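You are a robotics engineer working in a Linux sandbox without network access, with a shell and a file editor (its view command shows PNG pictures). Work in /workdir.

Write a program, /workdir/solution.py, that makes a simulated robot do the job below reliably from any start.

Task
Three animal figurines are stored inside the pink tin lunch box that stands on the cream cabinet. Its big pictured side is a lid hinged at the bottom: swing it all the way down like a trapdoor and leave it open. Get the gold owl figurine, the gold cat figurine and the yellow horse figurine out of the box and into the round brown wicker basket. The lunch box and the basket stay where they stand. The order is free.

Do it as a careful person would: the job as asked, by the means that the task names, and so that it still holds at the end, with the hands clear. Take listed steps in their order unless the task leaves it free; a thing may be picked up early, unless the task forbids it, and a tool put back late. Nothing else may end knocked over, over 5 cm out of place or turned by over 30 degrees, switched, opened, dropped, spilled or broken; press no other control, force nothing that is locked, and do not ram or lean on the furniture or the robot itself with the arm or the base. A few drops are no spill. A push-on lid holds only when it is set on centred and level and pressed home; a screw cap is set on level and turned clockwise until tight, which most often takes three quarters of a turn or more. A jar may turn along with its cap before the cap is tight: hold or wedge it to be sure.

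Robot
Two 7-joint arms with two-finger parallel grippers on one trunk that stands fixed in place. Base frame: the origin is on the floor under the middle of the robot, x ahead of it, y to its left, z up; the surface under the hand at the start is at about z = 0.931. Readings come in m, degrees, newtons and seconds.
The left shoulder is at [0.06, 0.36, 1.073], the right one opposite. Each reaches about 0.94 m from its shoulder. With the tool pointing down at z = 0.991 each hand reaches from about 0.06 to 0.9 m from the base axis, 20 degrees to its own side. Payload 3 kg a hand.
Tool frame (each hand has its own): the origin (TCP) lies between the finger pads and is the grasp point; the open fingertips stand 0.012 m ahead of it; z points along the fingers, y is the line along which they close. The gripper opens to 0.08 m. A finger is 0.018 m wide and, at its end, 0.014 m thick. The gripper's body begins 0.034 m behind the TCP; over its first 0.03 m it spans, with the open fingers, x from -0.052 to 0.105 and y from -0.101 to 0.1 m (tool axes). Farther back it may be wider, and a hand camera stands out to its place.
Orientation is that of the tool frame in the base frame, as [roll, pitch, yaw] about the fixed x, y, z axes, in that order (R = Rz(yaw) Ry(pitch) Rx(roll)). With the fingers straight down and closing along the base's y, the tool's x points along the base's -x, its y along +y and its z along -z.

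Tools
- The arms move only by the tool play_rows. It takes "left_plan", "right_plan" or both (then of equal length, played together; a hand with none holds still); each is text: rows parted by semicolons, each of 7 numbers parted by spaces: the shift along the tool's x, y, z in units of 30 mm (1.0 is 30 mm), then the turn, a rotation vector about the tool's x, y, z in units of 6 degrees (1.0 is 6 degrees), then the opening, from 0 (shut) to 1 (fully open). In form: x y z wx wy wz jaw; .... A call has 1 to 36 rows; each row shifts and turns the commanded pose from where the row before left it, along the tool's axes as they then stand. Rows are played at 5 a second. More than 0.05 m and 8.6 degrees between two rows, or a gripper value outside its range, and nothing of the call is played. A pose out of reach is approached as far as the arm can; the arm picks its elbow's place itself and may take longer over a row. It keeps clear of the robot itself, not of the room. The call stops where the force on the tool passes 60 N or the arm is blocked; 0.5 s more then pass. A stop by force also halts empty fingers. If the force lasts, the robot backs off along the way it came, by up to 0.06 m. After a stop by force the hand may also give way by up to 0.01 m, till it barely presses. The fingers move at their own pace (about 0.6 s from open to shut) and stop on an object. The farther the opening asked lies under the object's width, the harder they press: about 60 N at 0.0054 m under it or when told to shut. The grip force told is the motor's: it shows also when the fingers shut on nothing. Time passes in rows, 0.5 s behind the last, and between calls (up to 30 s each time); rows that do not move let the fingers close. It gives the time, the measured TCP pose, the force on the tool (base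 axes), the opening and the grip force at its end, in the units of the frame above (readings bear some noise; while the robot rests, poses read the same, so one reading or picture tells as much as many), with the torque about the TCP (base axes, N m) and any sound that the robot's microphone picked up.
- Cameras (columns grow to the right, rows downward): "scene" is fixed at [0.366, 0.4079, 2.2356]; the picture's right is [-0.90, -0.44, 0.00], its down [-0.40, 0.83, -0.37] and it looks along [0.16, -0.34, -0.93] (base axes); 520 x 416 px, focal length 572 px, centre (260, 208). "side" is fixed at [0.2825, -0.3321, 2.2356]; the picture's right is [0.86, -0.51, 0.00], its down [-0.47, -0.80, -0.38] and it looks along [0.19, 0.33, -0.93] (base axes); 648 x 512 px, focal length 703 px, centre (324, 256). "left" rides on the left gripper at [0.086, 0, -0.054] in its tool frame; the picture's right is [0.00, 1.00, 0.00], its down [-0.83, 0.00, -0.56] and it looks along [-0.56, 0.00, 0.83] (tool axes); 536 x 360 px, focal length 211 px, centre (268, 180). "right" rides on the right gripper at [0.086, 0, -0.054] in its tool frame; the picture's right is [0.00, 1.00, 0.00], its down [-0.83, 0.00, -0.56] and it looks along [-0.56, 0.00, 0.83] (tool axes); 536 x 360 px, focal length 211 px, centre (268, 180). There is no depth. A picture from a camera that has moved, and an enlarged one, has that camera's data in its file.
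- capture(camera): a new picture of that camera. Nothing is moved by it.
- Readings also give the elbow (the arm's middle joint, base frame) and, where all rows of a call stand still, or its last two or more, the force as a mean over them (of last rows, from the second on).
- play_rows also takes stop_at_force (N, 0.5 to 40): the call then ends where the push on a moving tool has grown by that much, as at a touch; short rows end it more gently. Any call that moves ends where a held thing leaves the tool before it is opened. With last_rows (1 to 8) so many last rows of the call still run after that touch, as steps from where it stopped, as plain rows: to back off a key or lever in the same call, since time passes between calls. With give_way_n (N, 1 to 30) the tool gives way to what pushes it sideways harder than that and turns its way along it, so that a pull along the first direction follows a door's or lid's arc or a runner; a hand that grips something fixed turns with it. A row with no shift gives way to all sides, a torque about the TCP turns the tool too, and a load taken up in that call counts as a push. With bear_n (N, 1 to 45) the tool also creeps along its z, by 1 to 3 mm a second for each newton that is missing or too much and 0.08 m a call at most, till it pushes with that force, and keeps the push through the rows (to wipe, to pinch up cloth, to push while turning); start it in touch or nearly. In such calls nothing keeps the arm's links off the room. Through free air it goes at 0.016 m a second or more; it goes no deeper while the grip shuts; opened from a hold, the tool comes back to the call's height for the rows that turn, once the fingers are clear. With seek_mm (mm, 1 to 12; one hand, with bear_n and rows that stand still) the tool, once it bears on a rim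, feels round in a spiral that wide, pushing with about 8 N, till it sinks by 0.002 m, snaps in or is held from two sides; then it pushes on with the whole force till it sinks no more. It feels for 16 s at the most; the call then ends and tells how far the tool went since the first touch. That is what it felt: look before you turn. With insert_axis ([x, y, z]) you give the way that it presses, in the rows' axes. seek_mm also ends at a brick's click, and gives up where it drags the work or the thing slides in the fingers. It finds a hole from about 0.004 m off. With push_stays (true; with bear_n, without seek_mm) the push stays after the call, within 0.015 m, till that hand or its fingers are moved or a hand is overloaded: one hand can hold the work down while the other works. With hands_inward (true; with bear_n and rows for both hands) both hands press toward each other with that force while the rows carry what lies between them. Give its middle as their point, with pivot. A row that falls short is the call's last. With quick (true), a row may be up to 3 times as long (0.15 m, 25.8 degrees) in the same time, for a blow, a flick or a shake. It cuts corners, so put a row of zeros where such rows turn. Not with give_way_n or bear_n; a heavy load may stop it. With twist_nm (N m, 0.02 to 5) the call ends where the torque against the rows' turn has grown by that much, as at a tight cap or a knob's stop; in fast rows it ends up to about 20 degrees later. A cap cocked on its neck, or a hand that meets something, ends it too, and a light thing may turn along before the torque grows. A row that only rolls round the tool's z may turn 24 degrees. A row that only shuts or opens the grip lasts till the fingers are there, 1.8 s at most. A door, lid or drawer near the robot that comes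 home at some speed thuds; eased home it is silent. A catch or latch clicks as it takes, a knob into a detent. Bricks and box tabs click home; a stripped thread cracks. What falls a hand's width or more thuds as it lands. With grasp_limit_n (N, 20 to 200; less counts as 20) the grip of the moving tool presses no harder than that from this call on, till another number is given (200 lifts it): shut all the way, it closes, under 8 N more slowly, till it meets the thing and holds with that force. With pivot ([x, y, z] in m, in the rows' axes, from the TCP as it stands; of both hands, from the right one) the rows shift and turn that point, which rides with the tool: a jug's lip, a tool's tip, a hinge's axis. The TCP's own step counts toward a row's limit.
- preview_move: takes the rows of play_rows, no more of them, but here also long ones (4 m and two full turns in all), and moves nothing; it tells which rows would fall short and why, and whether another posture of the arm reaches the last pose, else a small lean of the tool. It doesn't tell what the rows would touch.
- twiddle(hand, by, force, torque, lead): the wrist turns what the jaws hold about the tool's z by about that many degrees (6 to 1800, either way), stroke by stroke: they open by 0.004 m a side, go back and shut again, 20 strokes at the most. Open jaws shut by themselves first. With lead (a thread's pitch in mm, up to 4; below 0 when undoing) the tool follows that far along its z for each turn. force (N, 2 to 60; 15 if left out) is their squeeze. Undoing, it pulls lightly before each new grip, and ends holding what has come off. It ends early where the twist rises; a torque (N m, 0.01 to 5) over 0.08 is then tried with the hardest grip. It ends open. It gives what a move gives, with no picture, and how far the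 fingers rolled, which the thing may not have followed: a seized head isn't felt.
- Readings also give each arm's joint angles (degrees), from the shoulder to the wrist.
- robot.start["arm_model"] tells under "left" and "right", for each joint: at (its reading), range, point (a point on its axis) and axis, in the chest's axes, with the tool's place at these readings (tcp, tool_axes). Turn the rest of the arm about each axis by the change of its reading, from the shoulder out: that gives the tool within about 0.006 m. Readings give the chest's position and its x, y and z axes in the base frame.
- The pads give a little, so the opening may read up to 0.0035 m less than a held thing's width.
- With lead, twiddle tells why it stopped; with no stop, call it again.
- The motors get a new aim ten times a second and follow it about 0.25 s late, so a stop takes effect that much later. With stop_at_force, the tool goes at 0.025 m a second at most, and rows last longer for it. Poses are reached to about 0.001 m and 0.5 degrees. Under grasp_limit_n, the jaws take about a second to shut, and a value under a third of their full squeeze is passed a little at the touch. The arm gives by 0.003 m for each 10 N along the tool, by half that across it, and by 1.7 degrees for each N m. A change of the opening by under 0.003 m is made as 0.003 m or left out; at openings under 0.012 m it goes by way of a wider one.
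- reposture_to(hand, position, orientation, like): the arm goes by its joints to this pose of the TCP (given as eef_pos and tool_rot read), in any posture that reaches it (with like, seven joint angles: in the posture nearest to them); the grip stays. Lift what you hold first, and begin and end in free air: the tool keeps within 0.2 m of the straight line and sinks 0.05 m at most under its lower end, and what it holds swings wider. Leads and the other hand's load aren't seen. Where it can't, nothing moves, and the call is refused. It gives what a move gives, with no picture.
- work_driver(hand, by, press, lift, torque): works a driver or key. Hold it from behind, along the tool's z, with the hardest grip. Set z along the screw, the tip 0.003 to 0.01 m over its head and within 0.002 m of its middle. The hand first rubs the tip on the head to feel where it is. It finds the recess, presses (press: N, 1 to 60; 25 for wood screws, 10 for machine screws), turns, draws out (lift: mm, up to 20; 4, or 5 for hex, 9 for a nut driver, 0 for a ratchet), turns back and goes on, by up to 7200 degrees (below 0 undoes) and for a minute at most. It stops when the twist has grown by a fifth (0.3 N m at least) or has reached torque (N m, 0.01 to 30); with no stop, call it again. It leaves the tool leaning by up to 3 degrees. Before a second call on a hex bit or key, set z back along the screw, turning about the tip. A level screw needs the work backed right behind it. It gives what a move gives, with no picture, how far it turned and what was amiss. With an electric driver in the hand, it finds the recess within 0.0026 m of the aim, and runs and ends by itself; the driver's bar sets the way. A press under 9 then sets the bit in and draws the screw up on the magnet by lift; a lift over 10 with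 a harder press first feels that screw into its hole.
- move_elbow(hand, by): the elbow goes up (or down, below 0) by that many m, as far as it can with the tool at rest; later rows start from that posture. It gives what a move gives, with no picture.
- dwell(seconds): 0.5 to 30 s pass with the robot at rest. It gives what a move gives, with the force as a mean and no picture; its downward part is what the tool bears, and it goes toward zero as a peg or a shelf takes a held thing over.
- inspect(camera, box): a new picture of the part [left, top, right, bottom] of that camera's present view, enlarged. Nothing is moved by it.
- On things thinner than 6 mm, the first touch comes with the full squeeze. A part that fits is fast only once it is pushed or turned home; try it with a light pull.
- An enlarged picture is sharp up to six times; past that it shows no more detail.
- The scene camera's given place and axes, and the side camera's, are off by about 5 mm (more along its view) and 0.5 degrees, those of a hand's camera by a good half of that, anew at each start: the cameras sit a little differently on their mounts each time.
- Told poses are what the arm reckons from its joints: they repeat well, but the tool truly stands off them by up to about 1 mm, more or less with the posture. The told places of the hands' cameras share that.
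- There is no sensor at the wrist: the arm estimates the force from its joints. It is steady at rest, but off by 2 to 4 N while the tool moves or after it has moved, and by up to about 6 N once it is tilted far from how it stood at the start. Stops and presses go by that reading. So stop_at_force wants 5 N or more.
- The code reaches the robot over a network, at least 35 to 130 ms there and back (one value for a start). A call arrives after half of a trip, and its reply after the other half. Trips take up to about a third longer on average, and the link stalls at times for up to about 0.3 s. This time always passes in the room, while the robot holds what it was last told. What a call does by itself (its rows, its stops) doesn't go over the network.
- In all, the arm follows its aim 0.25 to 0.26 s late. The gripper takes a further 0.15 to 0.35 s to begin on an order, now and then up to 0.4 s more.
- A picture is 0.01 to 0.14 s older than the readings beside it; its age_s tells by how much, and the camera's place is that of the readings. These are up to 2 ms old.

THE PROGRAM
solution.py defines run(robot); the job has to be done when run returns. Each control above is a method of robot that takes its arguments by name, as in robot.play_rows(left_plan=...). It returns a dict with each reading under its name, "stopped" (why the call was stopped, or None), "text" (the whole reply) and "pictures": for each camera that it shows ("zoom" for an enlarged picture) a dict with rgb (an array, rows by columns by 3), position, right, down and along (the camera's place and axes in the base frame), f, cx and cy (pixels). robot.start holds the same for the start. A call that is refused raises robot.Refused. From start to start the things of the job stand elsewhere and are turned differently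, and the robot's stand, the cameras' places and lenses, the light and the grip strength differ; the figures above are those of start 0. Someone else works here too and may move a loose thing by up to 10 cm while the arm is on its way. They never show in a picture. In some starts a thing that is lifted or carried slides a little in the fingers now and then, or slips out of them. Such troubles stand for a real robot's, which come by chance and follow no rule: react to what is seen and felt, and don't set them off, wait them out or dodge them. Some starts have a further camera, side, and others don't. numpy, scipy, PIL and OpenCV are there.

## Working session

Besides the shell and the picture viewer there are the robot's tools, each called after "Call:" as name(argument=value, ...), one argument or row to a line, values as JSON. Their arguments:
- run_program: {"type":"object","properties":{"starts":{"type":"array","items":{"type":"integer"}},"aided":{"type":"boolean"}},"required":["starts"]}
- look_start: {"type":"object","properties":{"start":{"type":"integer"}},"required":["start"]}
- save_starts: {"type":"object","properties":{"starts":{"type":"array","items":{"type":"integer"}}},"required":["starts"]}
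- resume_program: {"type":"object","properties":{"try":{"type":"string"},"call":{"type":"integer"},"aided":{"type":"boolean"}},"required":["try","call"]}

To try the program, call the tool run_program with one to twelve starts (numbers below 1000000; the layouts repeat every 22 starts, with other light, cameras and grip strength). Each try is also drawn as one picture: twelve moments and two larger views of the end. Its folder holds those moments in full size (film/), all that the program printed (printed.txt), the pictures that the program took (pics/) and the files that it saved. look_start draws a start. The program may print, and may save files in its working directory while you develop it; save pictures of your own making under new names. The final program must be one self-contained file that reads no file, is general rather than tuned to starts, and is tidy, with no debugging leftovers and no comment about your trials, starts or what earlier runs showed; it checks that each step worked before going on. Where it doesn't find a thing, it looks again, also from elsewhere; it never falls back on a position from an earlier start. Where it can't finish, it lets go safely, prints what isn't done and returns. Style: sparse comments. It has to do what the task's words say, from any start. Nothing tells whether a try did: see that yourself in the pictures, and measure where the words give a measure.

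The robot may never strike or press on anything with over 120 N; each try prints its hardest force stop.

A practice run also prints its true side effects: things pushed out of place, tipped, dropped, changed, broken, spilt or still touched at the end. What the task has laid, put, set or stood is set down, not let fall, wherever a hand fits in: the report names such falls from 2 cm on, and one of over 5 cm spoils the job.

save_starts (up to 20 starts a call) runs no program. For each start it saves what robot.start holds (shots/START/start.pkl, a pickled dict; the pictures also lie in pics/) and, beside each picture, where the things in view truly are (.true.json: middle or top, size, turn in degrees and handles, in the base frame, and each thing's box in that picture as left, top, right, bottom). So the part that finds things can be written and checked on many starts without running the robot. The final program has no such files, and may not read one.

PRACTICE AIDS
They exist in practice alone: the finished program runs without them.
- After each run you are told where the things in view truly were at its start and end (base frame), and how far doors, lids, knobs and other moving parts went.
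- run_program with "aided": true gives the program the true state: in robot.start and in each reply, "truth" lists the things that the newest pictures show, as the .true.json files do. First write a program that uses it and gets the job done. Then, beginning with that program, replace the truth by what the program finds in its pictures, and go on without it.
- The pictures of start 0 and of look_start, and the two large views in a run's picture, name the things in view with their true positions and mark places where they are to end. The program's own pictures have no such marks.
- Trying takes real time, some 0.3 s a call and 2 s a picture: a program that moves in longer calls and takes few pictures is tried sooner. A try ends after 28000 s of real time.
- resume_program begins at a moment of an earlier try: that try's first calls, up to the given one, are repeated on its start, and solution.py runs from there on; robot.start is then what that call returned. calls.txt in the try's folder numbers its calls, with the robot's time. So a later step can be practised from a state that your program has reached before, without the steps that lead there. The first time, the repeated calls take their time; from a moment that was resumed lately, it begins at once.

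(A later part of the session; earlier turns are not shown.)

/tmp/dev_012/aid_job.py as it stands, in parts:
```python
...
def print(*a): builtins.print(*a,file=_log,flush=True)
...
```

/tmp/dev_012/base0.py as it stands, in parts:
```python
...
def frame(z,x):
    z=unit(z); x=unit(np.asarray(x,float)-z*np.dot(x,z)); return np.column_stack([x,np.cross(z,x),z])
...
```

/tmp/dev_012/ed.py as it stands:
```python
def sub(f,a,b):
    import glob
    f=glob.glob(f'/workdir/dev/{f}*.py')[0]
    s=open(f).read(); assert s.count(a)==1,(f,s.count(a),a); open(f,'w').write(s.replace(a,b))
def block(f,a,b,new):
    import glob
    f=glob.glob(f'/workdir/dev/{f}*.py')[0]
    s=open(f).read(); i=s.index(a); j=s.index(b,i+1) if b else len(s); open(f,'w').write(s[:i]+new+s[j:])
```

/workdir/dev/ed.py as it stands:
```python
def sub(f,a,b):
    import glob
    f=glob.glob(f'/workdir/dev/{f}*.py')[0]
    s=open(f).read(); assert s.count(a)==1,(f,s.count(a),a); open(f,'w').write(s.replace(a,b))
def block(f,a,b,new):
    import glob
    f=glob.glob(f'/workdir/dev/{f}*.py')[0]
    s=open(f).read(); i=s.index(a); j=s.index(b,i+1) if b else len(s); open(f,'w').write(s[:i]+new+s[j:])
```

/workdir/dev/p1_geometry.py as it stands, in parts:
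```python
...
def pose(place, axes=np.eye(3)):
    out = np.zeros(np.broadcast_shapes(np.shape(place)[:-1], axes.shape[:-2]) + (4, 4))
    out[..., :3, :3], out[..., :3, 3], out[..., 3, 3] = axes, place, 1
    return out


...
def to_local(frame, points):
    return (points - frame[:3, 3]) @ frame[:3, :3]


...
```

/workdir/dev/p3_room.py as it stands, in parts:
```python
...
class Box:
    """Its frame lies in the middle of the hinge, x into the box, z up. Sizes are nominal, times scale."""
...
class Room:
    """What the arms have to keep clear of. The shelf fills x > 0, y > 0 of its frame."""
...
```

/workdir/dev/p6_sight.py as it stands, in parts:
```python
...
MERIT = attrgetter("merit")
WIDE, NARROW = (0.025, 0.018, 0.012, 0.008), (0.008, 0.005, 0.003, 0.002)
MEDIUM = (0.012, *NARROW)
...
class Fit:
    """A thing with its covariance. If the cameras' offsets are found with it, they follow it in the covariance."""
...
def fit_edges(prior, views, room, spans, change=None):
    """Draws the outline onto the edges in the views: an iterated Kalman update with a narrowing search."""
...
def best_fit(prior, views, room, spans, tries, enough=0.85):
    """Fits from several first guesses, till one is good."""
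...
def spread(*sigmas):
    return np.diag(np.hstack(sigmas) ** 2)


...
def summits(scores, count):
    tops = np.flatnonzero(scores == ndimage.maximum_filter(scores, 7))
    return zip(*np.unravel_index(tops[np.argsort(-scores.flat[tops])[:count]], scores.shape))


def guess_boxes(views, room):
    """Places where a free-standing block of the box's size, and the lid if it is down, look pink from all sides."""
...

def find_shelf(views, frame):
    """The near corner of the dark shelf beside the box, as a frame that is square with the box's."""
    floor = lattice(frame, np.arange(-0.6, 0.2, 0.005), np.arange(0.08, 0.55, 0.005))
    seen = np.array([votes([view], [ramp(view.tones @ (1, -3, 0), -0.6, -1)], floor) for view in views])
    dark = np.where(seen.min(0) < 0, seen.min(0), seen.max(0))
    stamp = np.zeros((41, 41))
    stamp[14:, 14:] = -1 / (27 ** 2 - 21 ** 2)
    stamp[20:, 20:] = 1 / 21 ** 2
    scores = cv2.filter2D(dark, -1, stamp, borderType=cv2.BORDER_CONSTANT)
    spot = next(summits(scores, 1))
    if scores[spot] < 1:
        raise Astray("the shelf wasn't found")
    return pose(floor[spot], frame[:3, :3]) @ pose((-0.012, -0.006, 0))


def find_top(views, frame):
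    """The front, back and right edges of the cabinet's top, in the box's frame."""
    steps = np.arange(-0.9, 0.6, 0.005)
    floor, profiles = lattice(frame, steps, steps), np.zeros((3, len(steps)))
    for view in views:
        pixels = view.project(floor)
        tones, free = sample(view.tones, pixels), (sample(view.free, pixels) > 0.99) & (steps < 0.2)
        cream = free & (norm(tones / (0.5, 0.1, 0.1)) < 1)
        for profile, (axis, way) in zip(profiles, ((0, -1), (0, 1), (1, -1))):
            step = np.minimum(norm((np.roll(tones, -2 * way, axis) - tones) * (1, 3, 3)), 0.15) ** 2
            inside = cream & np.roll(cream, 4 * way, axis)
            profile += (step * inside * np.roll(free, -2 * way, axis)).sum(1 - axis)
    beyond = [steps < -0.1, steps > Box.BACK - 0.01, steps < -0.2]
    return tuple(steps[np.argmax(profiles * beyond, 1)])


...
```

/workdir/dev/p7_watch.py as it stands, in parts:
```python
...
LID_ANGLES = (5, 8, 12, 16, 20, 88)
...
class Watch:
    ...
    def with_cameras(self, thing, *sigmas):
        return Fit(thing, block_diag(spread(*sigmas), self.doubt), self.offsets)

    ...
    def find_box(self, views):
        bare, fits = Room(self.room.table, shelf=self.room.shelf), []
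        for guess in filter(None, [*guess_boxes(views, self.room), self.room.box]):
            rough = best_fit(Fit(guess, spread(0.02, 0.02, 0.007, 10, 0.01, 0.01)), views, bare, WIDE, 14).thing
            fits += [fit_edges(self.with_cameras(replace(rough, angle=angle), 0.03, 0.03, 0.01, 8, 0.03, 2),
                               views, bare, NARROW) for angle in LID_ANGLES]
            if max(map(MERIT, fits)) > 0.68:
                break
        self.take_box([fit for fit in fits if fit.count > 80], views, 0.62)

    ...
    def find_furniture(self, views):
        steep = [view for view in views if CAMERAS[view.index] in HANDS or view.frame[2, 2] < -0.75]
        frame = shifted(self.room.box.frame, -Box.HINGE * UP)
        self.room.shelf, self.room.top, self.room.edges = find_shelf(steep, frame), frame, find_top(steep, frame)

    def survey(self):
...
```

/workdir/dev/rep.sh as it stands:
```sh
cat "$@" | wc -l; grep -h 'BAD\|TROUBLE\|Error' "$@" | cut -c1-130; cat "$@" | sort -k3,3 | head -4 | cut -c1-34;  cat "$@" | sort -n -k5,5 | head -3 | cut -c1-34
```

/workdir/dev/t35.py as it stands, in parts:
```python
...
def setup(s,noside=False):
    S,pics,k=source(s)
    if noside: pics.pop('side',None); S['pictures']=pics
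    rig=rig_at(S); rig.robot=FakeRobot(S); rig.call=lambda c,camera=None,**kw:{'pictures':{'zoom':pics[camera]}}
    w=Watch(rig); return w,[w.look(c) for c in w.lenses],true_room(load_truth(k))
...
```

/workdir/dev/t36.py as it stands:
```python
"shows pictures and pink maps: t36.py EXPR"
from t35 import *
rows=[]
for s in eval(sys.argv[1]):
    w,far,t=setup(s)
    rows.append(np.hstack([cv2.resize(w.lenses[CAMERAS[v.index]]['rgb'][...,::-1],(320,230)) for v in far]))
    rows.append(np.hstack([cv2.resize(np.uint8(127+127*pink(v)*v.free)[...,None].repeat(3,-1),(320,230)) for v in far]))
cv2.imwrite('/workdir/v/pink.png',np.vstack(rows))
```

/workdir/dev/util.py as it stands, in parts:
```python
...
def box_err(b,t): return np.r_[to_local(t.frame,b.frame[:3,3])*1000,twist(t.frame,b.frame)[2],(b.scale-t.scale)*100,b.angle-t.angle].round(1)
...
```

```bash
cd /workdir/dev; export OMP_NUM_THREADS=1; cat > /tmp/e.py <<'E'
import sys; sys.path.insert(0,'/workdir/dev')
from ed import *
sub('p6','def find_shelf(views, frame):','def find_shelf(views, frame, front):')
sub('p6','''    return pose(floor[spot], frame[:3, :3]) @ pose((-0.012, -0.006, 0))
''','''    x, y, _ = to_local(frame, floor[spot])
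    # The corner may be out of sight, so the shelf is taken to reach nearly to the cabinet's front at least.
    return frame @ pose((min(x - 0.012, front + 0.05), y - 0.006, 0))
''')
sub('p6','''    beyond = [steps < -0.1, steps > Box.BACK - 0.01, steps < -0.2]
    return tuple(steps[np.argmax(profiles * beyond, 1)])
''','''    fronts, backs, rights = profiles * [steps < -0.1, steps > Box.BACK - 0.01, steps < -0.2]
    plausible = np.exp(-((steps - steps[:, None] - ROUGH_DEPTH) / 0.06) ** 2)
    front, back = next(summits((fronts[:, None] + backs) * plausible, 1))
    return steps[front], steps[back], steps[rights.argmax()]
''')
sub('p7','''        self.room.shelf, self.room.top, self.room.edges = find_shelf(steep, frame), frame, find_top(steep, frame)
''','''        edges = find_top(steep, frame)
        self.room.shelf, self.room.top, self.room.edges = find_shelf(steep, frame, edges[0]), frame, edges
''')
E
python /tmp/e.py; grep -n "ROUGH_TOP =" p*.py; sed -n 1,20p p3_room.py; cat p4_rig.py
```

```text
p1_geometry.py:21:ROUGH_TOP = 0.93
# ---------------------------------------------------------------- the things of the job

@dataclass
class Grip:
    point: tuple
    width: float
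    leeway: float = 0.0  # how far the closing direction may differ from the bearing
    bearing: float = 90.0
    cost: float = 0.0


@dataclass
class Shape:
    """A figurine at nominal size: a round foot and ellipsoids (middle, half axes, pitch); it faces +x."""
    foot_radius: float
    foot_height: float
    parts: list
    grips: list
    plump: bool = False  # the fingers find no hollows in it

# ---------------------------------------------------------------- moving the arms

def find_way(nodes, clear):
    """The nodes to pass from the first one to the second, or None. A link is checked once a way uses it."""
    costs = norm(nodes[:, None] - nodes) ** 2
    for _ in range(80):
        onward, way = dijkstra(costs, indices=1, return_predecessors=True)[1], [0]
        if onward[0] < 0:
            break
        while way[-1] != 1:
            way.append(onward[way[-1]])
        for a, b in zip(way, way[1:]):
            costs[[a, b], [b, a]] *= clear(nodes[a], nodes[b])
        if costs[way[:-1], way[1:]].all():
            stops = [0]
            while stops[-1] != 1:
                stops.append(next(b for b in way[::-1] if clear(nodes[stops[-1]], nodes[b])))
            return list(nodes[stops[1:]])
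    return None


class Rig:
    """The robot's controls, with moves that are checked against the room first."""

    def __init__(self, robot):
        self.robot = robot
        self.state = dict(robot.start)
        self.arms = {hand: Arm(hand, robot.start) for hand in HANDS}
        self.opening = {hand: FULL_OPEN for hand in HANDS}
        self.random = np.random.default_rng(2)
        self.bumps = 0

    def call(self, control, **arguments):
        try:
            reply = getattr(self.robot, control)(**arguments)
        except self.robot.Refused as why:
            raise Trouble(f"{control} was refused: {why}") from None
        self.state.update(reply)
        return reply

    def tool(self, hand):
        axes = Rotation.from_euler("xyz", self.state[hand + "_tool_rot"], degrees=True).as_matrix()
        return pose(self.state[hand + "_eef_pos"], axes)

    def joints(self, hand):
        return np.array(self.state[hand + "_joint angles"])

    def width(self, hand):
        return self.state[hand + "_gripper_width"]

    def short_of(self, hand, goal):
        return norm(goal[:3, 3] - self.tool(hand)[:3, 3])

    def play(self, hand, rows, **options):
        """Returns why the rows were stopped, or None."""
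        for first in range(0, len(rows), 36):
            plan = "; ".join(" ".join(f"{value:.5f}" for value in row) for row in rows[first:first + 36])
            stopped = self.call("play_rows", **{hand + "_plan": plan}, **options)["stopped"]
            if stopped:
                return stopped
        return None

    def follow(self, hand, goals, speed=0.12, openings=None, **options):
        """Straight lines through the goals. Returns why the move was stopped, or None."""
        here, rows = self.tool(hand), []
        for index, goal in enumerate(goals):
            if openings is not None:
                self.opening[hand] = openings[index]
            count = max(norm(goal[:3, 3] - here[:3, 3]) / (speed / 5), norm(twist(here, goal)) / 6, 1)
            for step in between(here, goal, int(np.ceil(count))):
                rows.append([*to_local(here, step[:3, 3]) / 0.03, *twist(here, step) / 6,
                             self.opening[hand] / FULL_OPEN])
                here = step
        return self.play(hand, rows, **options)

    def move(self, hand, goals, **options):
        stopped = self.follow(hand, goals, **options)
        if stopped or self.short_of(hand, goals[-1]) > 0.008:
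            raise Trouble(stopped or "the hand didn't get where it should")

    def set_opening(self, hand, opening, **options):
        self.opening[hand] = min(opening, FULL_OPEN)
        self.play(hand, [[0] * 6 + [self.opening[hand] / FULL_OPEN]] * 3, **options)

    def settle(self):
        self.call("dwell", seconds=0.6)

    def balls_before(self, camera):
        """The parts of the robot that may stand in the camera's way."""
        balls = []
        for hand, arm in self.arms.items():
            if hand == camera:
                balls.append(placed(self.tool(hand), grown(finger_balls(self.width(hand)), 0.005)))
            else:
                balls.append(np.column_stack([arm.centres(self.joints(hand)), arm.radii + 0.004]))
        return np.vstack(balls)

    def gaps(self, room, hand, centres, other=None):
        """Gap of each of the arm's balls to the room, the two arm stands and the other arm."""
        idle = HANDS[hand == "left"]
        other = self.joints(idle) if other is None else other
        body = [np.column_stack([self.arms[idle].centres(other), self.arms[idle].radii + 0.02])[::2]]
        body += [row_of_balls(arm.shoulder - 0.2 * UP, arm.shoulder, 0.11, 3) for arm in self.arms.values()]
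        gaps = room.distance(centres)
        gaps[:, 6:] = np.minimum(gaps[:, 6:], balls_distance(centres[:, 6:], np.vstack(body)))
        return gaps - self.arms[hand].radii

    def track(self, room, hand, q, paths):
        """Follows each path from its posture. Returns the first and last postures and a cost (inf: no way)."""
        arm = self.arms[hand]
        q, first, cost = q.copy(), None, np.zeros(len(q))
        for index in range(paths.shape[1]):
            alive = np.flatnonzero(np.isfinite(cost))
            if not len(alive):
                break
            moved, arrived = arm.solve(q[alive], paths[alive, index], 5 if index else 14)
            gap = self.gaps(room, hand, arm.centres(moved), PARKED)[:, :-len(HAND_OUTLINE)].min(1)
            smooth = (np.abs(moved - q[alive]).max(1) < 40) | (index == 0)
            here = arm.strain(moved) + 4 * cramped(gap, 0.06)
            cost[alive] = np.where(arrived & smooth & (gap > 0.012), np.maximum(cost[alive], here), np.inf)
            q[alive] = moved
            first = q.copy() if index == 0 else first
        return first, q, cost

    def best_postures(self, room, hand, paths, tries=12):
        """For each path, the best posture to begin it in, the posture at its end, and the cost."""
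        arm = self.arms[hand]
        first, last, cost = np.zeros((len(paths), 7)), np.zeros((len(paths), 7)), np.full(len(paths), np.inf)
        near = np.flatnonzero(arm.within_reach(paths).all(1))
        if len(near):
            guesses = arm.guesses(paths[near, 0], tries)
            guesses[:, 0] = self.joints(hand)
            starts, ends, costs = self.track(room, hand, guesses.reshape(-1, 7), np.repeat(paths[near], tries, 0))
            costs += 0.003 * norm(starts - self.joints(hand))
            best = costs.reshape(-1, tries).argmin(1) + tries * np.arange(len(near))
            first[near], last[near], cost[near] = starts[best], ends[best], costs[best]
        return first, last, cost

    def choose(self, room, paths, costs, hands=HANDS):
        """The best of the paths, as its index, the hand for it and the posture to begin it in."""
        paths, offers = np.array(paths), []
        for hand in hands:
            first, _, cost = self.best_postures(room, hand, paths)
            index = np.argmin(cost + costs)
            offers.append(((cost + costs)[index], index, hand, first[index]))
        cost, index, hand, q = min(offers, key=SCORE)
        if not np.isfinite(cost):
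            raise Trouble("no clear posture reaches there")
        return index, hand, q

    def route(self, room, hand, goal):
        """Postures to pass on a clear way to the goal. Near its ends the way needs less room."""
        def spare(q):
            centres = arm.centres(q)
            wanted = (tight + 0.15 * norm(centres[:, None] - ends)).min(1) - 0.004
            return (self.gaps(room, hand, centres) - np.minimum(wanted, margin)).min(1)

        def clear(a, b):
            sweep = 4 * norm(np.diff(arm.centres(np.linspace(a, b, 5)), axis=0)).max()
            return all(spare(np.linspace(a, b, int(sweep / step) + 3)).min() > 0 for step in (0.1, 0.02))

        arm, start = self.arms[hand], self.joints(hand)
        ends = arm.centres(np.array([start, goal]))
        tight = self.gaps(room, hand, ends).min(1, keepdims=True)
        for margin, scatter in product((0.045, 0.03, 0.022), (20, 35)):
            if clear(start, goal):
                return [goal]
            vias = start + self.random.uniform(-0.2, 1.2, (500, 1)).clip(0, 1) * (goal - start)
            vias = self.random.normal(vias, self.random.uniform(3, scatter, (500, 1))).clip(arm.low + 10, arm.high - 10)
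            way = find_way(np.vstack([start, goal, vias[(spare(vias) > 0.008) & (vias[:, 3] > 45)][:120]]), clear)
            if way:
                return way
        raise Trouble("no clear way for the arm")

    def pass_through(self, hand, via):
        """Goes to a posture, in legs short enough to keep to the checked way. Tells whether it got there."""
        arm, start = self.arms[hand], self.joints(hand)
        for q in np.linspace(start, via, int(np.ceil((np.abs(via - start).max() - 1) / 45)) + 1)[1:]:
            tool = arm.tool_at(q)
            angles = Rotation.from_matrix(tool[:3, :3]).as_euler("xyz", degrees=True)
            try:
                stopped = self.call("reposture_to", hand=hand, position=tool[:3, 3].tolist(),
                                    orientation=angles.tolist(), like=q.tolist())["stopped"]
            except Trouble:
                self.move(hand, arm.tool_at(np.linspace(self.joints(hand), q, 9)[1:6]))
                return False
            if stopped:
                self.bumps += 1
                raise Astray(stopped)
            if norm(np.subtract(*arm.centres(np.array([self.joints(hand), q])))).max() > 0.06:
                return False
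        return True

    def travel(self, room, hand, goal):
        for _ in range(5):
            if all(self.pass_through(hand, via) for via in self.route(room, hand, goal)):
                return
        raise Trouble("the arm didn't take up its posture")

    def parked(self, hand):
        return np.abs(self.joints(hand) - PARKED).max() < 10

    def park(self, room, hand):
        if not self.parked(hand):
            self.travel(room, hand, PARKED)

    def bring(self, room, hand, q):
        if self.bumps > 1:
            raise Stuck("the arms run into something that wasn't seen")
        self.park(room, HANDS[hand == "left"])
        self.travel(room, hand, q)
```

```bash
cd /workdir/dev; export OMP_NUM_THREADS=1; sed -i 's/^ROUGH_TOP = 0.93$/ROUGH_TOP, ROUGH_DEPTH = 0.93, 0.54  # of the cabinet/' p1_geometry.py; sed -n 1,28p p1_geometry.py; timeout 560 python t35.py "list(range(1019,1099))" > /tmp/a.txt 2>&1 & timeout 560 python t35.py "list(range(1099,1179))" > /tmp/b.txt 2>&1 & wait; bash rep.sh /tmp/a.txt /tmp/b.txt
```

```text
"""Open the lunch box and move its three figurines into the basket."""
from contextlib import suppress
from dataclasses import dataclass, field, replace
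from itertools import product
from operator import attrgetter, itemgetter

import cv2
import numpy as np
from scipy import ndimage
from scipy.linalg import block_diag
from scipy.sparse.csgraph import dijkstra
from scipy.spatial import ConvexHull
from scipy.spatial.transform import Rotation

EX, EY, UP = np.eye(3)
HANDS = ("left", "right")
FULL_OPEN = 0.08
TIP = 0.012
FINGER = 0.014
PARKED = np.array([-20.0, -63, 0, 143, 0, 100, -20])
ROUGH_TOP, ROUGH_DEPTH = 0.93, 0.54  # of the cabinet
SCORE = itemgetter(0)


class Trouble(Exception):
    """A step didn't work."""


160
1170 share 0.71 n 312  box 4 shelf
1178 share 0.71 n 297  box 12 shel
1051 share 0.73 n 300  box 2 shelf
1062 share 0.74 n 286  box 0 shelf
1080 share 0.86 n 229  box 1 shelf
1117 share 0.89 n 244  box 2 shelf
1137 share 0.94 n 249  box 1 shelf
```

```bash
cd /workdir/dev; export OMP_NUM_THREADS=1; timeout 560 python t35.py "list(range(1019,1099))" ns > /tmp/a.txt 2>&1 & timeout 560 python t35.py "list(range(1099,1179))" ns > /tmp/b.txt 2>&1 & wait; bash rep.sh /tmp/a.txt /tmp/b.txt
```

```text
160
1062 share 0.77 n 187  box 1 shelf [ 2. -5.] edges [ 4.  9. -5.] basket 17 BADBASKET 3.7s
1121 share 0.68 n 234  box 7 shelf [ 20. -17.] BADSHELF edges [  5.   0. -10.] basket 5 10.5s
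1170 share 0.61 n 245  TROUBLE the lunch box wasn't found 8.6s
1170 share 0.61 n 245  TROUBLE the
1161 share 0.63 n 174  box 18 shel
1119 share 0.64 n 210  box 12 shel
1121 share 0.68 n 234  box 7 shelf
1117 share 0.97 n 149  box 1 shelf
1173 share 0.95 n 154  box 3 shelf
1067 share 0.90 n 157  box 4 shelf
```

```bash
cd /workdir/dev; export OMP_NUM_THREADS=1; timeout 570 python t35.py "RUNS[:100]" > /tmp/a.txt 2>&1 & timeout 570 python t35.py "RUNS[100:]+[s for s in SHOTS if s<1019]" > /tmp/b.txt 2>&1 & wait; bash rep.sh /tmp/a.txt /tmp/b.txt
```

```text
207
018_start84 share 0.50 n 126  TROUBLE the lunch box wasn't found 10.0s
33 share 0.81 n 328  box 15 shelf [ 6. 18.] BADSHELF edges [-8. -3. -8.] basket 7 3.6s
502 share 0.82 n 352  box 4 shelf [-1. 24.] BADSHELF edges [ 4.  4. 28.] basket 5 3.6s
018_start84 share 0.50 n 126  TROU
39 share 0.69 n 294  box 2 shelf [
10 share 0.70 n 280  box 4 shelf [
039_start135 share 0.72 n 237  box
018_start84 share 0.50 n 126  TROU
012_start51 share 0.89 n 168  box 
039_start143 share 0.95 n 169  box
```

```bash
cd /workdir/dev; export OMP_NUM_THREADS=1; python t36.py "['018_start84',1170,1161]"; sed -n '/^def plan_views/,/^def /p' p5_plan.py; cat harness.py x_early.py x_noside.py summ.sh
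```

```text
def plan_views(rig, room, mount, target, radius, elevation):
    """A hand and two postures in which its camera sees the surroundings of the target from different sides."""
    cameras, costs = [], []
    bearings = np.arange(90, 270, 15) + rig.random.uniform(0, 15)
    distance = np.clip(2.3 * radius, 0.23, 0.34)
    for bearing, height, farther, roll in product(bearings, (25, 38, 52, 68), (0, 0.04), (0, 180)):
        away = room.box.frame[:3, :3] @ turn(UP, bearing) @ turn(EY, -height)
        camera = aim(target + (distance + farther) * away[:, 0], -away[:, 0], turn(away[:, 0], roll) @ -away[:, 1])
        cameras.append(camera @ pose(np.zeros(3), turn(EX, -8)))
        costs.append(0.02 * abs(height - elevation) + 0.005 * abs(bearing - 180) + 5 * farther)
    tools = np.array(cameras) @ np.linalg.inv(mount)
    eyes = np.array(cameras)[:, :3, 3]
    keep = ((room.clearance(tools, HAND_OUTLINE) > 0.035)
            & (room.shelf_distance(np.linspace(eyes, target, 8)[:-1]).min(0) > 0.02))
    tools, eyes, costs = tools[keep], eyes[keep], np.array(costs)[keep]
    marks = np.vstack([target, target + 0.6 * radius * heading(np.arange(0, 360, 45.0))])
    shown = replace(room, figures={}).shows(np.repeat(eyes, len(marks), 0), np.tile(marks, (len(eyes), 1)))
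    costs -= 4 * shown.reshape(-1, len(marks)).mean(1)
    apart = np.degrees(norm(unit(eyes - target)[:, None] - unit(eyes - target)))
    offers = [(np.inf, None, None)]
    for hand in HANDS if len(tools) else ():
        q, _, cost = rig.best_postures(room, hand, tools[:, None], 6)
        cost += costs + 0.5 * rig.parked(hand)
        pairs = cost[:, None] + cost + 0.15 * excess(42, apart) + 0.004 * norm(q[:, None] - q)
        pair = q[list(np.unravel_index(pairs.argmin(), pairs.shape))]
        offers.append((pairs.min(), hand, pair[np.argsort(norm(pair - rig.joints(hand)))]))
    cost, hand, postures = min(offers, key=SCORE)
    if not np.isfinite(cost):
        raise Stuck("no clear place to look from")
    return hand, postures



# ======== DEV HARNESS
import pickle,time,builtins,traceback,functools
_log=open("log.txt","w")
def log(*a): builtins.print(*a,file=_log,flush=True)
np.set_printoptions(precision=4, suppress=True, linewidth=200)
T={}; DATA=[]; JOB=[]; LABEL=['']; EVENTS=[]
def absorb(rep):
    for t in rep.get('truth',[]):
        if 'figurine' in t['name'] and t['size'][2]>0.1: continue
        T[t['name']]=t
def _call(s,control,_old=Rig.call,**kw):
    try: rep=_old(s,control,**kw)
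    except Trouble as e: log('   !!',e); EVENTS.append('refused'); raise
    absorb(rep); s.ncalls=getattr(s,'ncalls',0)+1
    if control in('play_rows','reposture_to'):
        h=kw.get('hand') or ('left' if 'left_plan' in kw else 'right')
        log('     #%d'%s.ncalls,control[:4],h[0],rep['clock'],rep[h+'_eef_pos'],'F',rep[h+'_ft_force'],'w',rep[h+'_gripper_width'],'q',s.joints(h).round().astype(int),
              'dq %d'%np.abs(s.joints(h)-kw['like']).max() if 'like' in kw else '',JOB and 'gap %.3f'%s.gaps(JOB[0].room,h,s.arms[h].centres(s.joints(h)[None]))[0,:-len(HAND_OUTLINE)].min(),(rep['stopped'] or '')[:75])
    return rep
Rig.call=_call
def _look(s,camera,target=None,radius=None,_old=Watch.look):
    v=_old(s,camera,target,radius); rig=s.rig; p=dict(rig.state['pictures']['zoom']); p['rgb']=cv2.imencode('.png',p['rgb'])[1]
    DATA.append(dict(label=LABEL[-1],cam=camera,pic=p,truth=dict(T),tools={h:rig.tool(h) for h in HANDS},q={h:rig.joints(h) for h in HANDS},w={h:rig.width(h) for h in HANDS},
        offset=s.offsets[v.index].copy(),white=s.whites[v.index],room=dump_room(s.room)))
    log('     pic',len(DATA)-1,camera,'zoom' if radius else ''); return v
Watch.look=_look
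def dump_room(r): return dict(table=r.table,box=r.box and (r.box.frame,r.box.scale,r.box.angle),basket=r.basket and (r.basket.foot,r.basket.radius,r.basket.height),shelf=r.shelf,top=r.top,edges=r.edges,figures={n:(f.frame,f.scale) for n,f in r.figures.items()})
def fig_err(f):
    t=T.get(f.name+' figurine')
    if not t: return '%s at %s up %.2f'%(f.name,f.middle.round(3),f.frame[2,2])
    if t['tilt']>10 or not f.upright: return '%s lying? est %s up %.2f true %s tilt %s'%(f.name,f.middle.round(3),f.frame[2,2],t['centre'],t['tilt'])
    g=true_fig(f.name,t); head=lambda f:to_world(f.frame,f.scale*np.array([f.shape.grips[0].point]))[0]
    return '%s err %s %.0fdeg'%(f.name,((head(f)-head(g))*1000).round(1),norm(twist(f.frame,g.frame)))
def errs():
    r=JOB[0].room; out=[]
    if r.box and 'lunch box lid' in T:
        t=true_box(T); b=r.box; out.append('box err %s true %s'%(np.r_[to_local(t.frame,b.frame[:3,3])*1000,twist(t.frame,b.frame)[2],(b.scale-t.scale)*100,b.angle-t.angle].round(1),t.frame[:2,3]))
    elif r.box: out.append('box %s %.1f'%(r.box.frame[:3,3].round(4),r.box.angle))
    if r.basket and 'wicker basket' in T:
        t=T['wicker basket']; k=r.basket; out.append('basket err %s true %s'%((np.r_[k.foot[:2]-t['centre'][:2],k.foot[2]-t['foot_top_z'][0],k.radius-t['size'][0]/2,k.height-t['size'][2]]*1000).round(1),t['centre'][:2]))
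    elif r.basket: out.append('basket %s'%r.basket.foot.round(4))
    return ' '.join(out)
def trace(owner,name,after=None,before=lambda *a:''):
    old=globals()[name] if owner is None else getattr(owner,name)
    def new(*a,**k):
        t0=time.process_time(); LABEL.append(name+' '+str(before(*a)))
        try: r=old(*a,**k)
        except Trouble as e:
            log(LABEL[-1],'TROUBLE',e)
            if not hasattr(e,'seen'): e.seen=1; EVENTS.append(f'#{JOB[0].rig.ncalls} {LABEL[-1]}: {str(e)[:70]}')
            raise
        finally: lab=LABEL.pop()
        log(lab,'%.1fs'%(time.process_time()-t0),after(r,*a) if after else ''); return r
    if owner is None: globals()[name]=new
    else: setattr(owner,name,new)
def tr(t,*a): return t and 'hand %s lean %.0f w %.4f open %.4f fall %.3f cost %.1f %s goal %s'%(t.hand,np.degrees(np.arccos(-t.grasp[2,2])),t.width,t.opening,t.fall,t.cost,'BASKET' if t.basket else 'LID',t.goal[:3,3].round(3))
trace(None,'best_fit',lambda r,*a:'%s share %.2f n %d'%(type(r.thing).__name__,r.share,r.count))
trace(None,'plan_transfer',tr); trace(None,'plan_onward',tr); trace(None,'plan_lid',lambda r,*a:r[:2]); trace(None,'plan_views',lambda r,*a:r[0])
trace(None,'find_figure',lambda r,*a:'%.2f %s'%(r[0],fig_err(r[1])))
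trace(Watch,'compare',lambda r,*a:'%.2f %s | prior %s'%(r[0],fig_err(r[1]),fig_err(a[1])))
trace(Watch,'take_box',lambda r,*a:'%.2f '%r.share+errs())
trace(None,'refit',lambda r,*a:'%s share %.2f n %d views %d'%(type(r.thing).__name__,r.share,r.count,len(a[2])))
for n in('find_basket','check_basket','survey'): trace(Watch,n,lambda r,*a:errs())
trace(Watch,'find_furniture',lambda r,s,*a:(s.room.shelf is not None and to_local(s.room.top,s.room.shelf[:3,3]).round(3),np.round(s.room.edges,3)))
trace(Watch,'examine',lambda r,*a:len(r),lambda s,p,r,*h:(p.round(3),r)); trace(Job,'open_lid')
for n in('line_up','grip','carry','let_go','confirm','advance'): trace(Job,n,None,lambda s,n,*a:n)
def _init(s,robot,_old=Job.__init__): _old(s,robot); JOB.append(s)
Job.__init__=_init
def run(robot,_old=run):
    absorb(robot.start)
    try: _old(robot)
    except BaseException: log(traceback.format_exc()); raise
    finally:
        pickle.dump(DATA,open('data.pkl','wb')); builtins.print('events:',EVENTS,'cpu %.0f'%time.process_time())

def _stop(s,name): raise SystemExit
def _adv(s,name): s.setbacks.update(dict.fromkeys(SHAPES,99))
Job.advance=_adv

def run(robot,_old=run):
    robot.start['pictures'].pop('side',None)
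    builtins.print(list(robot.start['pictures']))
    _old(robot)
#!/bin/bash
for d in "$@"; do echo "== $d"; grep -v '^     \|^let_go [a-z]* [0-9]\|^grip [a-z]* [0-9]\|^line_up [a-z]* [0-9]\|^confirm\|^carry [a-z]* [0-9]\|^advance\|^best_fit\|^refit\|^plan_views\|^take_box\|^find_basket\|^find_furn\|^check\|^open_lid  [0-9]' $d/log.txt | cut -c1-170; done
```

View /workdir/v/pink.png

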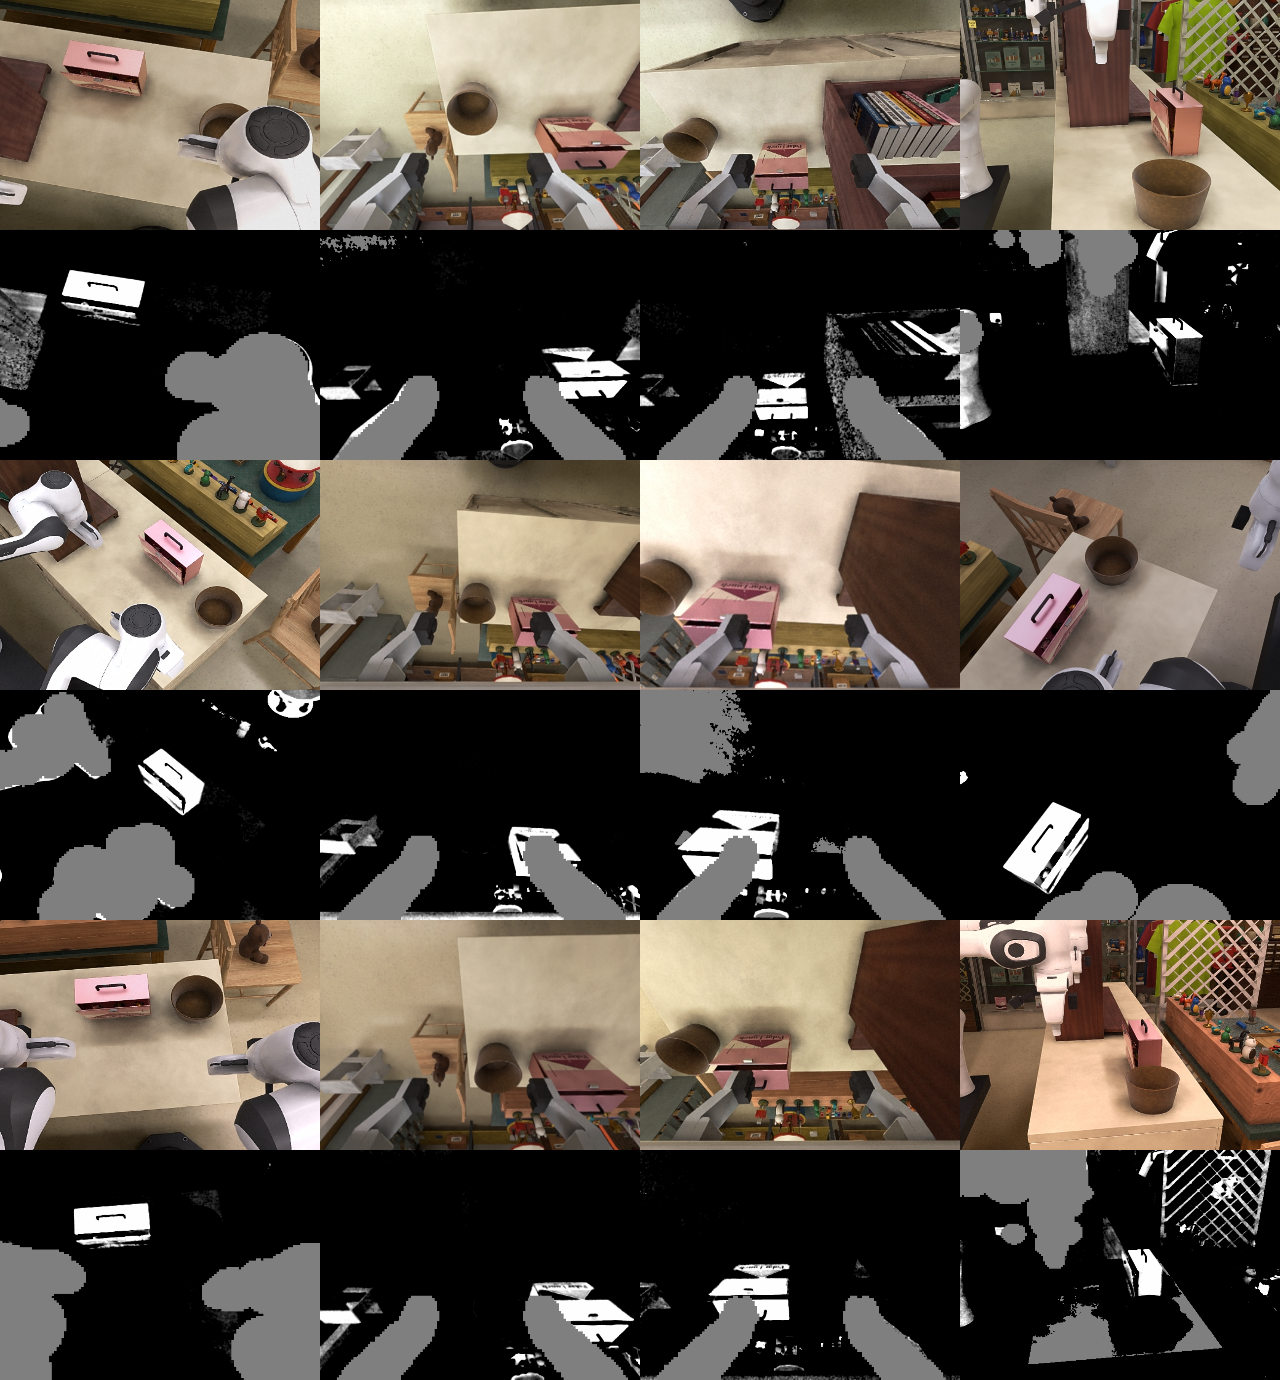

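```bash
cd /workdir/dev; export OMP_NUM_THREADS=1; cat t38.py; cat > t40.py <<'E'
from t35 import *
for s in eval(sys.argv[1]):
    w,far,t=setup(s,len(sys.argv)>2); bare=Room(w.room.table); print(s,'true',t.box.frame[:3,3],t.box.angle,'uncal',w.uncalibrated, [np.round(x,2) for x in w.whites.values()])
    for g in guess_boxes(far,w.room):
        r=best_fit(Fit(g, spread(0.02, 0.02, 0.007, 10, 0.01, 0.01)), far, bare, WIDE, 14)
        f=max((fit_edges(w.with_cameras(replace(r.thing, angle=a), 0.03, 0.03, 0.01, 8, 0.03, 2),far,bare,NARROW) for a in LID_ANGLES),key=MERIT)
        print('  guess',box_err(g,t.box)[:4],'rough',box_err(r.thing,t.box)[:4],'%.2f'%r.share,'fine',box_err(f.thing,t.box),'%.2f %d'%(f.share,f.count))
E
python t40.py "['018_start84']"; python t40.py "[1170,1161,1119,1121,'023_start106']" ns | grep -A1 true
```

```text
from t35 import *
for s,ns in eval(sys.argv[1]):
    w,far,t=setup(s,ns); bare=Room(w.room.table)
    for g in list(guess_boxes(far,w.room))[:2]:
        f=best_fit(Fit(g, spread(0.02, 0.02, 0.007, 10, 0.01, 0.01)), far, bare, WIDE, 14)
        print(s,box_err(g,t.box)[:4],'->',box_err(f.thing,t.box)[:4],'%.2f'%f.share,f.count)
    f=fit_edges(Fit(t.box, spread(0.02, 0.02, 0.007, 10, 0.01, 0.01)), far, bare, WIDE); print('   from true',box_err(f.thing,t.box)[:4],'%.2f'%f.share,f.count)
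018_start84 true [0.699 0.279 0.926] 7.0 uncal set() [array([ 5.19,  0.08, -0.15], dtype=float32), array([ 5.38,  0.04, -0.11], dtype=float32), array([ 5.36,  0.03, -0.09], dtype=float32), array([ 5.35,  0.06, -0.13], dtype=float32)]
  guess [ -5.   23.8   9.  -17.3] rough [ 14.7   0.8  -3.2 -10.1] 0.35 fine [18.3 -0.6 -9.2 -9.9  1.6 -0.5] 0.43 338
  guess [102.7 507.3   9.   -2.3] rough [113.3 516.1   2.1 -19.3] 0.48 fine [117.9 515.    2.2 -19.3   0.8   9.8] 0.50 126
  guess [-556.  -465.6    9.     7.7] rough [-556.  -465.6    9.     7.7] 0.00 fine [-556.9 -465.7    9.     7.7    1.7   -2. ] 0.05 22
  guess [  129.1 -1085.      9.     -2.3] rough [  148.2 -1073.2    12.2     3.3] 0.53 fine [  148.6 -1073.     12.1     3.6     2.      0.8] 0.53 43
  guess [ 71.1 448.4   9.  -57.3] rough [ 64.7 422.8   9.2 -73.9] 0.46 fine [ 64.1 420.1  11.9 -74.2   2.3   5.3] 0.49 133
1170 true [0.778 0.037 0.93 ] 7.0 uncal set() [array([ 5.26,  0.08, -0.14], dtype=float32), array([ 5.25,  0.09, -0.19], dtype=float32), array([ 5.41,  0.09, -0.09], dtype=float32)]
  guess [-15.5 -12.5   5.    9.6] rough [-25.8  -8.9  10.1   1. ] 0.52 fine [-24.7  -9.2   8.8   0.8  -1.5  -0.4] 0.61 245
--
1161 true [0.781 0.131 0.941] 7.0 uncal set() [array([ 5.24,  0.1 , -0.15], dtype=float32), array([ 5.17,  0.09, -0.16], dtype=float32), array([ 5.35,  0.07, -0.19], dtype=float32)]
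  guess [10.5  8.8 -6.  -1.1] rough [16.3  7.5  4.3  0.8] 0.53 fine [16.7  7.5  5.   0.4  0.7  2. ] 0.63 174
--
1119 true [ 0.766 -0.334  0.937] 7.0 uncal set() [array([ 5.27,  0.08, -0.16], dtype=float32), array([ 5.36,  0.08, -0.16], dtype=float32), array([ 5.44,  0.07, -0.12], dtype=float32)]
  guess [  0.4 -10.   -2.    3.1] rough [13.  -8.9 -7.4 -0. ] 0.53 fine [ 9.4 -8.1 -8.4  0.2  1.  -0.3] 0.64 210
--
1121 true [0.723 0.061 0.928] 7.0 uncal set() [array([ 5.29,  0.14, -0.08], dtype=float32), array([ 5.25,  0.05, -0.13], dtype=float32), array([ 5.37,  0.05, -0.14], dtype=float32)]
  guess [ 10.6 -18.7   7.   14.6] rough [ 1.9  1.2 18.2  1.1] 0.49 fine [ 7.2  1.1 15.9 -0.5 -1.5 -0.3] 0.68 234
--
023_start106 true [0.699 0.279 0.926] 7.0 uncal set() [array([ 5.29,  0.04, -0.17], dtype=float32), array([ 5.27,  0.02, -0.14], dtype=float32), array([ 5.33, -0.  , -0.13], dtype=float32)]
  guess [ 18.2  30.9   9.  -27.3] rough [ 26.   18.1  14.1 -44.9] 0.35 fine [ 22.8  17.5  14.9 -44.7   0.9   0.3] 0.49 208
```

```bash
cd /workdir/dev; export OMP_NUM_THREADS=1; cat > t40.py <<'E'
from t35 import *
for s,ns in eval(sys.argv[1]):
    w,far,t=setup(s,ns); bare=Room(w.room.table); print(s)
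    g=next(guess_boxes(far,w.room))
    for sp,n in (((0.02,0.02,0.007,18),50),((0.025,0.025,0.01,20),60),((0.025,0.025,0.01,20),120)):
        t0=time.process_time()
        r=best_fit(Fit(g, spread(*sp, 0.01, 0.01)), far, bare, WIDE, n)
        f=max((fit_edges(w.with_cameras(replace(r.thing, angle=a), 0.03, 0.03, 0.01, 8, 0.03, 2),far,bare,NARROW) for a in LID_ANGLES),key=MERIT)
        f2=best_fit(w.with_cameras(f.thing, 0.015, 0.015, 0.01, 4, 0.02, 2),far,bare,MEDIUM,20,0.75)
        print('  rough',box_err(r.thing,t.box)[:4],'%.2f'%r.share,'fine',box_err(f.thing,t.box)[:4],'%.2f %d'%(f.share,f.count),'again',box_err(f2.thing,t.box)[:4],'%.2f'%f2.share,'%.1fs'%(time.process_time()-t0))
E
python t40.py "[('018_start84',0),(1170,1),(1161,1),(33,0)]" > /tmp/a.txt & python t40.py "[(1119,1),(1121,1),('023_start106',1),(502,0)]" > /tmp/b.txt; wait; cat /tmp/a.txt /tmp/b.txt
```

```text
018_start84
  rough [ 4.7 26.5 -7.6 -0.1] 0.41 fine [ 3.6 28.1 -6.3 -0.1] 0.65 345 again [ 1.2  1.4 -3.   0.1] 0.91 10.3s
  rough [ 5.  13.1 -4.9  1.1] 0.41 fine [ 11.3  14.2 -14.1   0.2] 0.71 345 again [ 1.9  1.5 -3.9  0.1] 0.90 11.1s
  rough [ 3.2  1.2 -3.1  0.2] 0.78 fine [ 0.7  1.3 -2.5  0.1] 0.80 337 again [ 0.7  1.1 -2.4  0.1] 0.91 18.8s
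1170
  rough [-29.2 -13.2  22.9   1.2] 0.58 fine [-28.  -12.9  23.5   0.6] 0.68 244 again [-30.1 -13.8  23.4   1.3] 0.73 9.2s
  rough [-2.3  0.1  4.8  0.7] 0.51 fine [-5.   0.4  3.4  0.6] 0.81 245 again [-4.4  0.8  2.9  0.3] 0.86 8.5s
  rough [-3.   0.   4.5  0.8] 0.76 fine [-5.1  0.3  3.5  0.7] 0.81 244 again [-4.1  1.6  2.4 -0. ] 0.86 14.4s
1161
  rough [16.3  7.5  4.4  0.8] 0.53 fine [16.4  7.2  4.9  0.2] 0.62 173 again [-2.3 24.2  1.6  0.1] 0.75 6.8s
  rough [2.  0.4 1.9 0.2] 0.55 fine [ 1.4  0.6  1.4 -0.1] 0.87 196 again [ 1.3  0.6  1.5 -0.1] 0.89 7.0s
  rough [3.2 0.  1.3 0.5] 0.71 fine [ 2.  -0.1  0.3  0.1] 0.87 197 again [ 2.  -0.1  0.1  0.1] 0.88 13.2s
33
  rough [ 9.4 11.8 -9.8  0.2] 0.63 fine [  9.5  13.2 -11.5  -0. ] 0.82 329 again [ 10.1  13.3 -12.    0. ] 0.80 8.3s
  rough [11.1 12.7 -9.9  0.2] 0.72 fine [  9.8  13.1 -11.6  -0. ] 0.81 329 again [  9.8  13.3 -11.8  -0.1] 0.81 9.5s
  rough [ 11.3  12.9 -10.1   0.1] 0.73 fine [  9.7  13.2 -11.6  -0. ] 0.81 329 again [ 10.2  13.4 -12.2  -0. ] 0.81 18.6s
1119
  rough [12.7 -8.8 -7.2  0. ] 0.55 fine [ 9.9 -8.4 -8.8  0.2] 0.66 210 again [ 1.9  1.8 -2.1  0. ] 0.93 6.6s
  rough [ 3.3  1.9 -1.2  0. ] 0.76 fine [ 0.6  1.9 -1.2  0. ] 0.83 221 again [ 0.6  1.6 -0.7 -0.1] 0.93 7.4s
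  rough [ 1.2  1.4 -0.   0.5] 0.78 fine [ 0.3  1.4 -0.4 -0.1] 0.93 209 again [ 0.5  1.5 -0.6 -0.1] 0.94 14.1s
1121
  rough [ 0.2 -1.1 -0.1  0.1] 0.67 fine [-1.7 -1.1  0.4 -0. ] 0.90 237 again [-1.6 -1.   0.3 -0.1] 0.91 6.3s
  rough [-0.1 -1.  -0.1  0. ] 0.79 fine [-1.6 -1.1  0.3 -0. ] 0.90 237 again [-1.6 -1.   0.4 -0. ] 0.90 7.4s
  rough [-0.1 -0.9 -0.1  0. ] 0.79 fine [-1.3 -1.1 -0.1 -0. ] 0.88 240 again [-1.5 -1.1  0.3 -0. ] 0.90 14.6s
023_start106
  rough [ 39.6  18.5  14.  -62.4] 0.38 fine [ 38.3  16.4  13.4 -62.9] 0.50 218 again [ 44.   12.2  13.8 -62.1] 0.50 8.8s
  rough [ -5.7  41.5   5.8 -23.5] 0.44 fine [ -6.6  42.2   3.4 -23. ] 0.40 215 again [-10.4  45.5  12.3 -21.2] 0.44 10.1s
  rough [ 4.   1.3 -1.6  0.1] 0.63 fine [ 0.8  0.9 -1.3  0.1] 0.93 191 again [ 0.9  0.8 -1.3  0.1] 0.93 14.1s
502
  rough [-0.4 -3.   1.7  1.4] 0.56 fine [-2.5 -3.   0.8  0.1] 0.82 351 again [-3.  -2.8  1.5  0.2] 0.92 9.0s
  rough [-2.5 -3.1  2.   0.4] 0.80 fine [-2.8 -2.9  1.2  0.1] 0.88 352 again [-3.  -2.8  1.5  0.2] 0.93 10.3s
  rough [-2.7 -3.2  2.   0.4] 0.82 fine [-3.1 -3.   2.   0.2] 0.93 352 again [-3.  -2.9  1.6  0.2] 0.93 19.3s
```

```bash
cd /workdir/dev; export OMP_NUM_THREADS=1; cat > /tmp/e.py <<'E'
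import sys; sys.path.insert(0,'/workdir/dev')
from ed import *
sub('p7','''            rough = best_fit(Fit(guess, spread(0.02, 0.02, 0.007, 10, 0.01, 0.01)), views, bare, WIDE, 14).thing
''','''            prior = Fit(guess, spread(0.025, 0.025, 0.01, 20, 0.01, 0.01))
            rough = best_fit(prior, views, bare, WIDE, 120, 0.75).thing
''')
E
python /tmp/e.py; (python t35.py "RUNS+SHOTS" > /tmp/a.txt 2>&1 & python t35.py "RUNS+SHOTS" ns > /tmp/b.txt 2>&1 & wait; bash rep.sh /tmp/a.txt; bash rep.sh /tmp/b.txt)
```

```text
Still running in the background as job /tmp/bash_jobs.1000/244982052b02 (pid 20982).
```

```bash
cd /workdir/dev; pgrep -af t35; bash rep.sh /tmp/a.txt; bash rep.sh /tmp/b.txt
```

```text
36
016_start61 share 0.65 n 291  box 4 shelf [2. 3.] edges [ 0.  0. -7.] basket 15 BADBASKET 85.2s
016_start61 share 0.65 n 291  box 
013_start56 share 0.74 n 198  box 
012_start57 share 0.75 n 201  box 
017_start79 share 0.75 n 293  box 
012_start51 share 0.89 n 168  box 
011_start63 share 0.92 n 172  box 
013_start59 share 0.89 n 185  box 
49
013_start56 share 0.74 n 198  box 
012_start57 share 0.75 n 201  box 
017_start79 share 0.75 n 218  box 
016_start65 share 0.81 n 222  box 
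017_start75 share 0.90 n 156  box 
017_start77 share 0.93 n 165  box 
012_start51 share 0.89 n 168  box 
```

```bash
sleep 575; cd /workdir/dev; bash rep.sh /tmp/a.txt | head -4
```

```text
64
016_start61 share 0.65 n 291  box 4 shelf [2. 3.] edges [ 0.  0. -7.] basket 15 BADBASKET 85.2s
016_start61 share 0.65 n 291  box 
019_start92 share 0.70 n 308  box 
```

```bash
sleep 575
```

```text
(no output)
```

```bash
sleep 575
```

```text
(no output)
```

```bash
sleep 575; cd /workdir/dev; bash rep.sh /tmp/a.txt; bash rep.sh /tmp/b.txt
```

```text
147
016_start61 share 0.65 n 291  box 4 shelf [2. 3.] edges [ 0.  0. -7.] basket 15 BADBASKET 85.2s
016_start61 share 0.65 n 291  box 
019_start92 share 0.70 n 308  box 
018_start90 share 0.73 n 316  box 
039_start135 share 0.73 n 237  box
012_start51 share 0.89 n 168  box 
039_start143 share 0.94 n 168  box
011_start63 share 0.92 n 172  box 
180
029_start118 share 0.84 n 228  box 16 shelf [5. 2.] edges [ -9.   6. -15.] basket 23 BADBASKET 15.4s
046_start230 share 0.88 n 205  box 15 shelf [-1.  2.] edges [-3.  7. -9.] basket 19 BADBASKET 17.1s
047_start245 share 0.73 n 225  box 2 shelf [ 9. 18.] BADSHELF edges [ 4. -1. -4.] basket 2 58.7s
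10 share 0.59 n 209  TROUBLE the lunch box wasn't found 54.1s
11 share 0.66 n 215  box 20 BADBOX shelf [-10. -10.] edges [22.  2.  2.] basket 4 54.7s
33 share 0.81 n 230  box 16 shelf [ 7. 20.] BADSHELF edges [-8.  2. -8.] basket 7 15.2s
10 share 0.59 n 209  TROUBLE the l
36 share 0.62 n 184  box 10 shelf 
11 share 0.66 n 215  box 20 BADBOX
25 share 0.72 n 217  box 8 shelf [
017_start75 share 0.90 n 156  box 
14 share 0.94 n 163  box 1 shelf [
017_start77 share 0.93 n 165  box 
```

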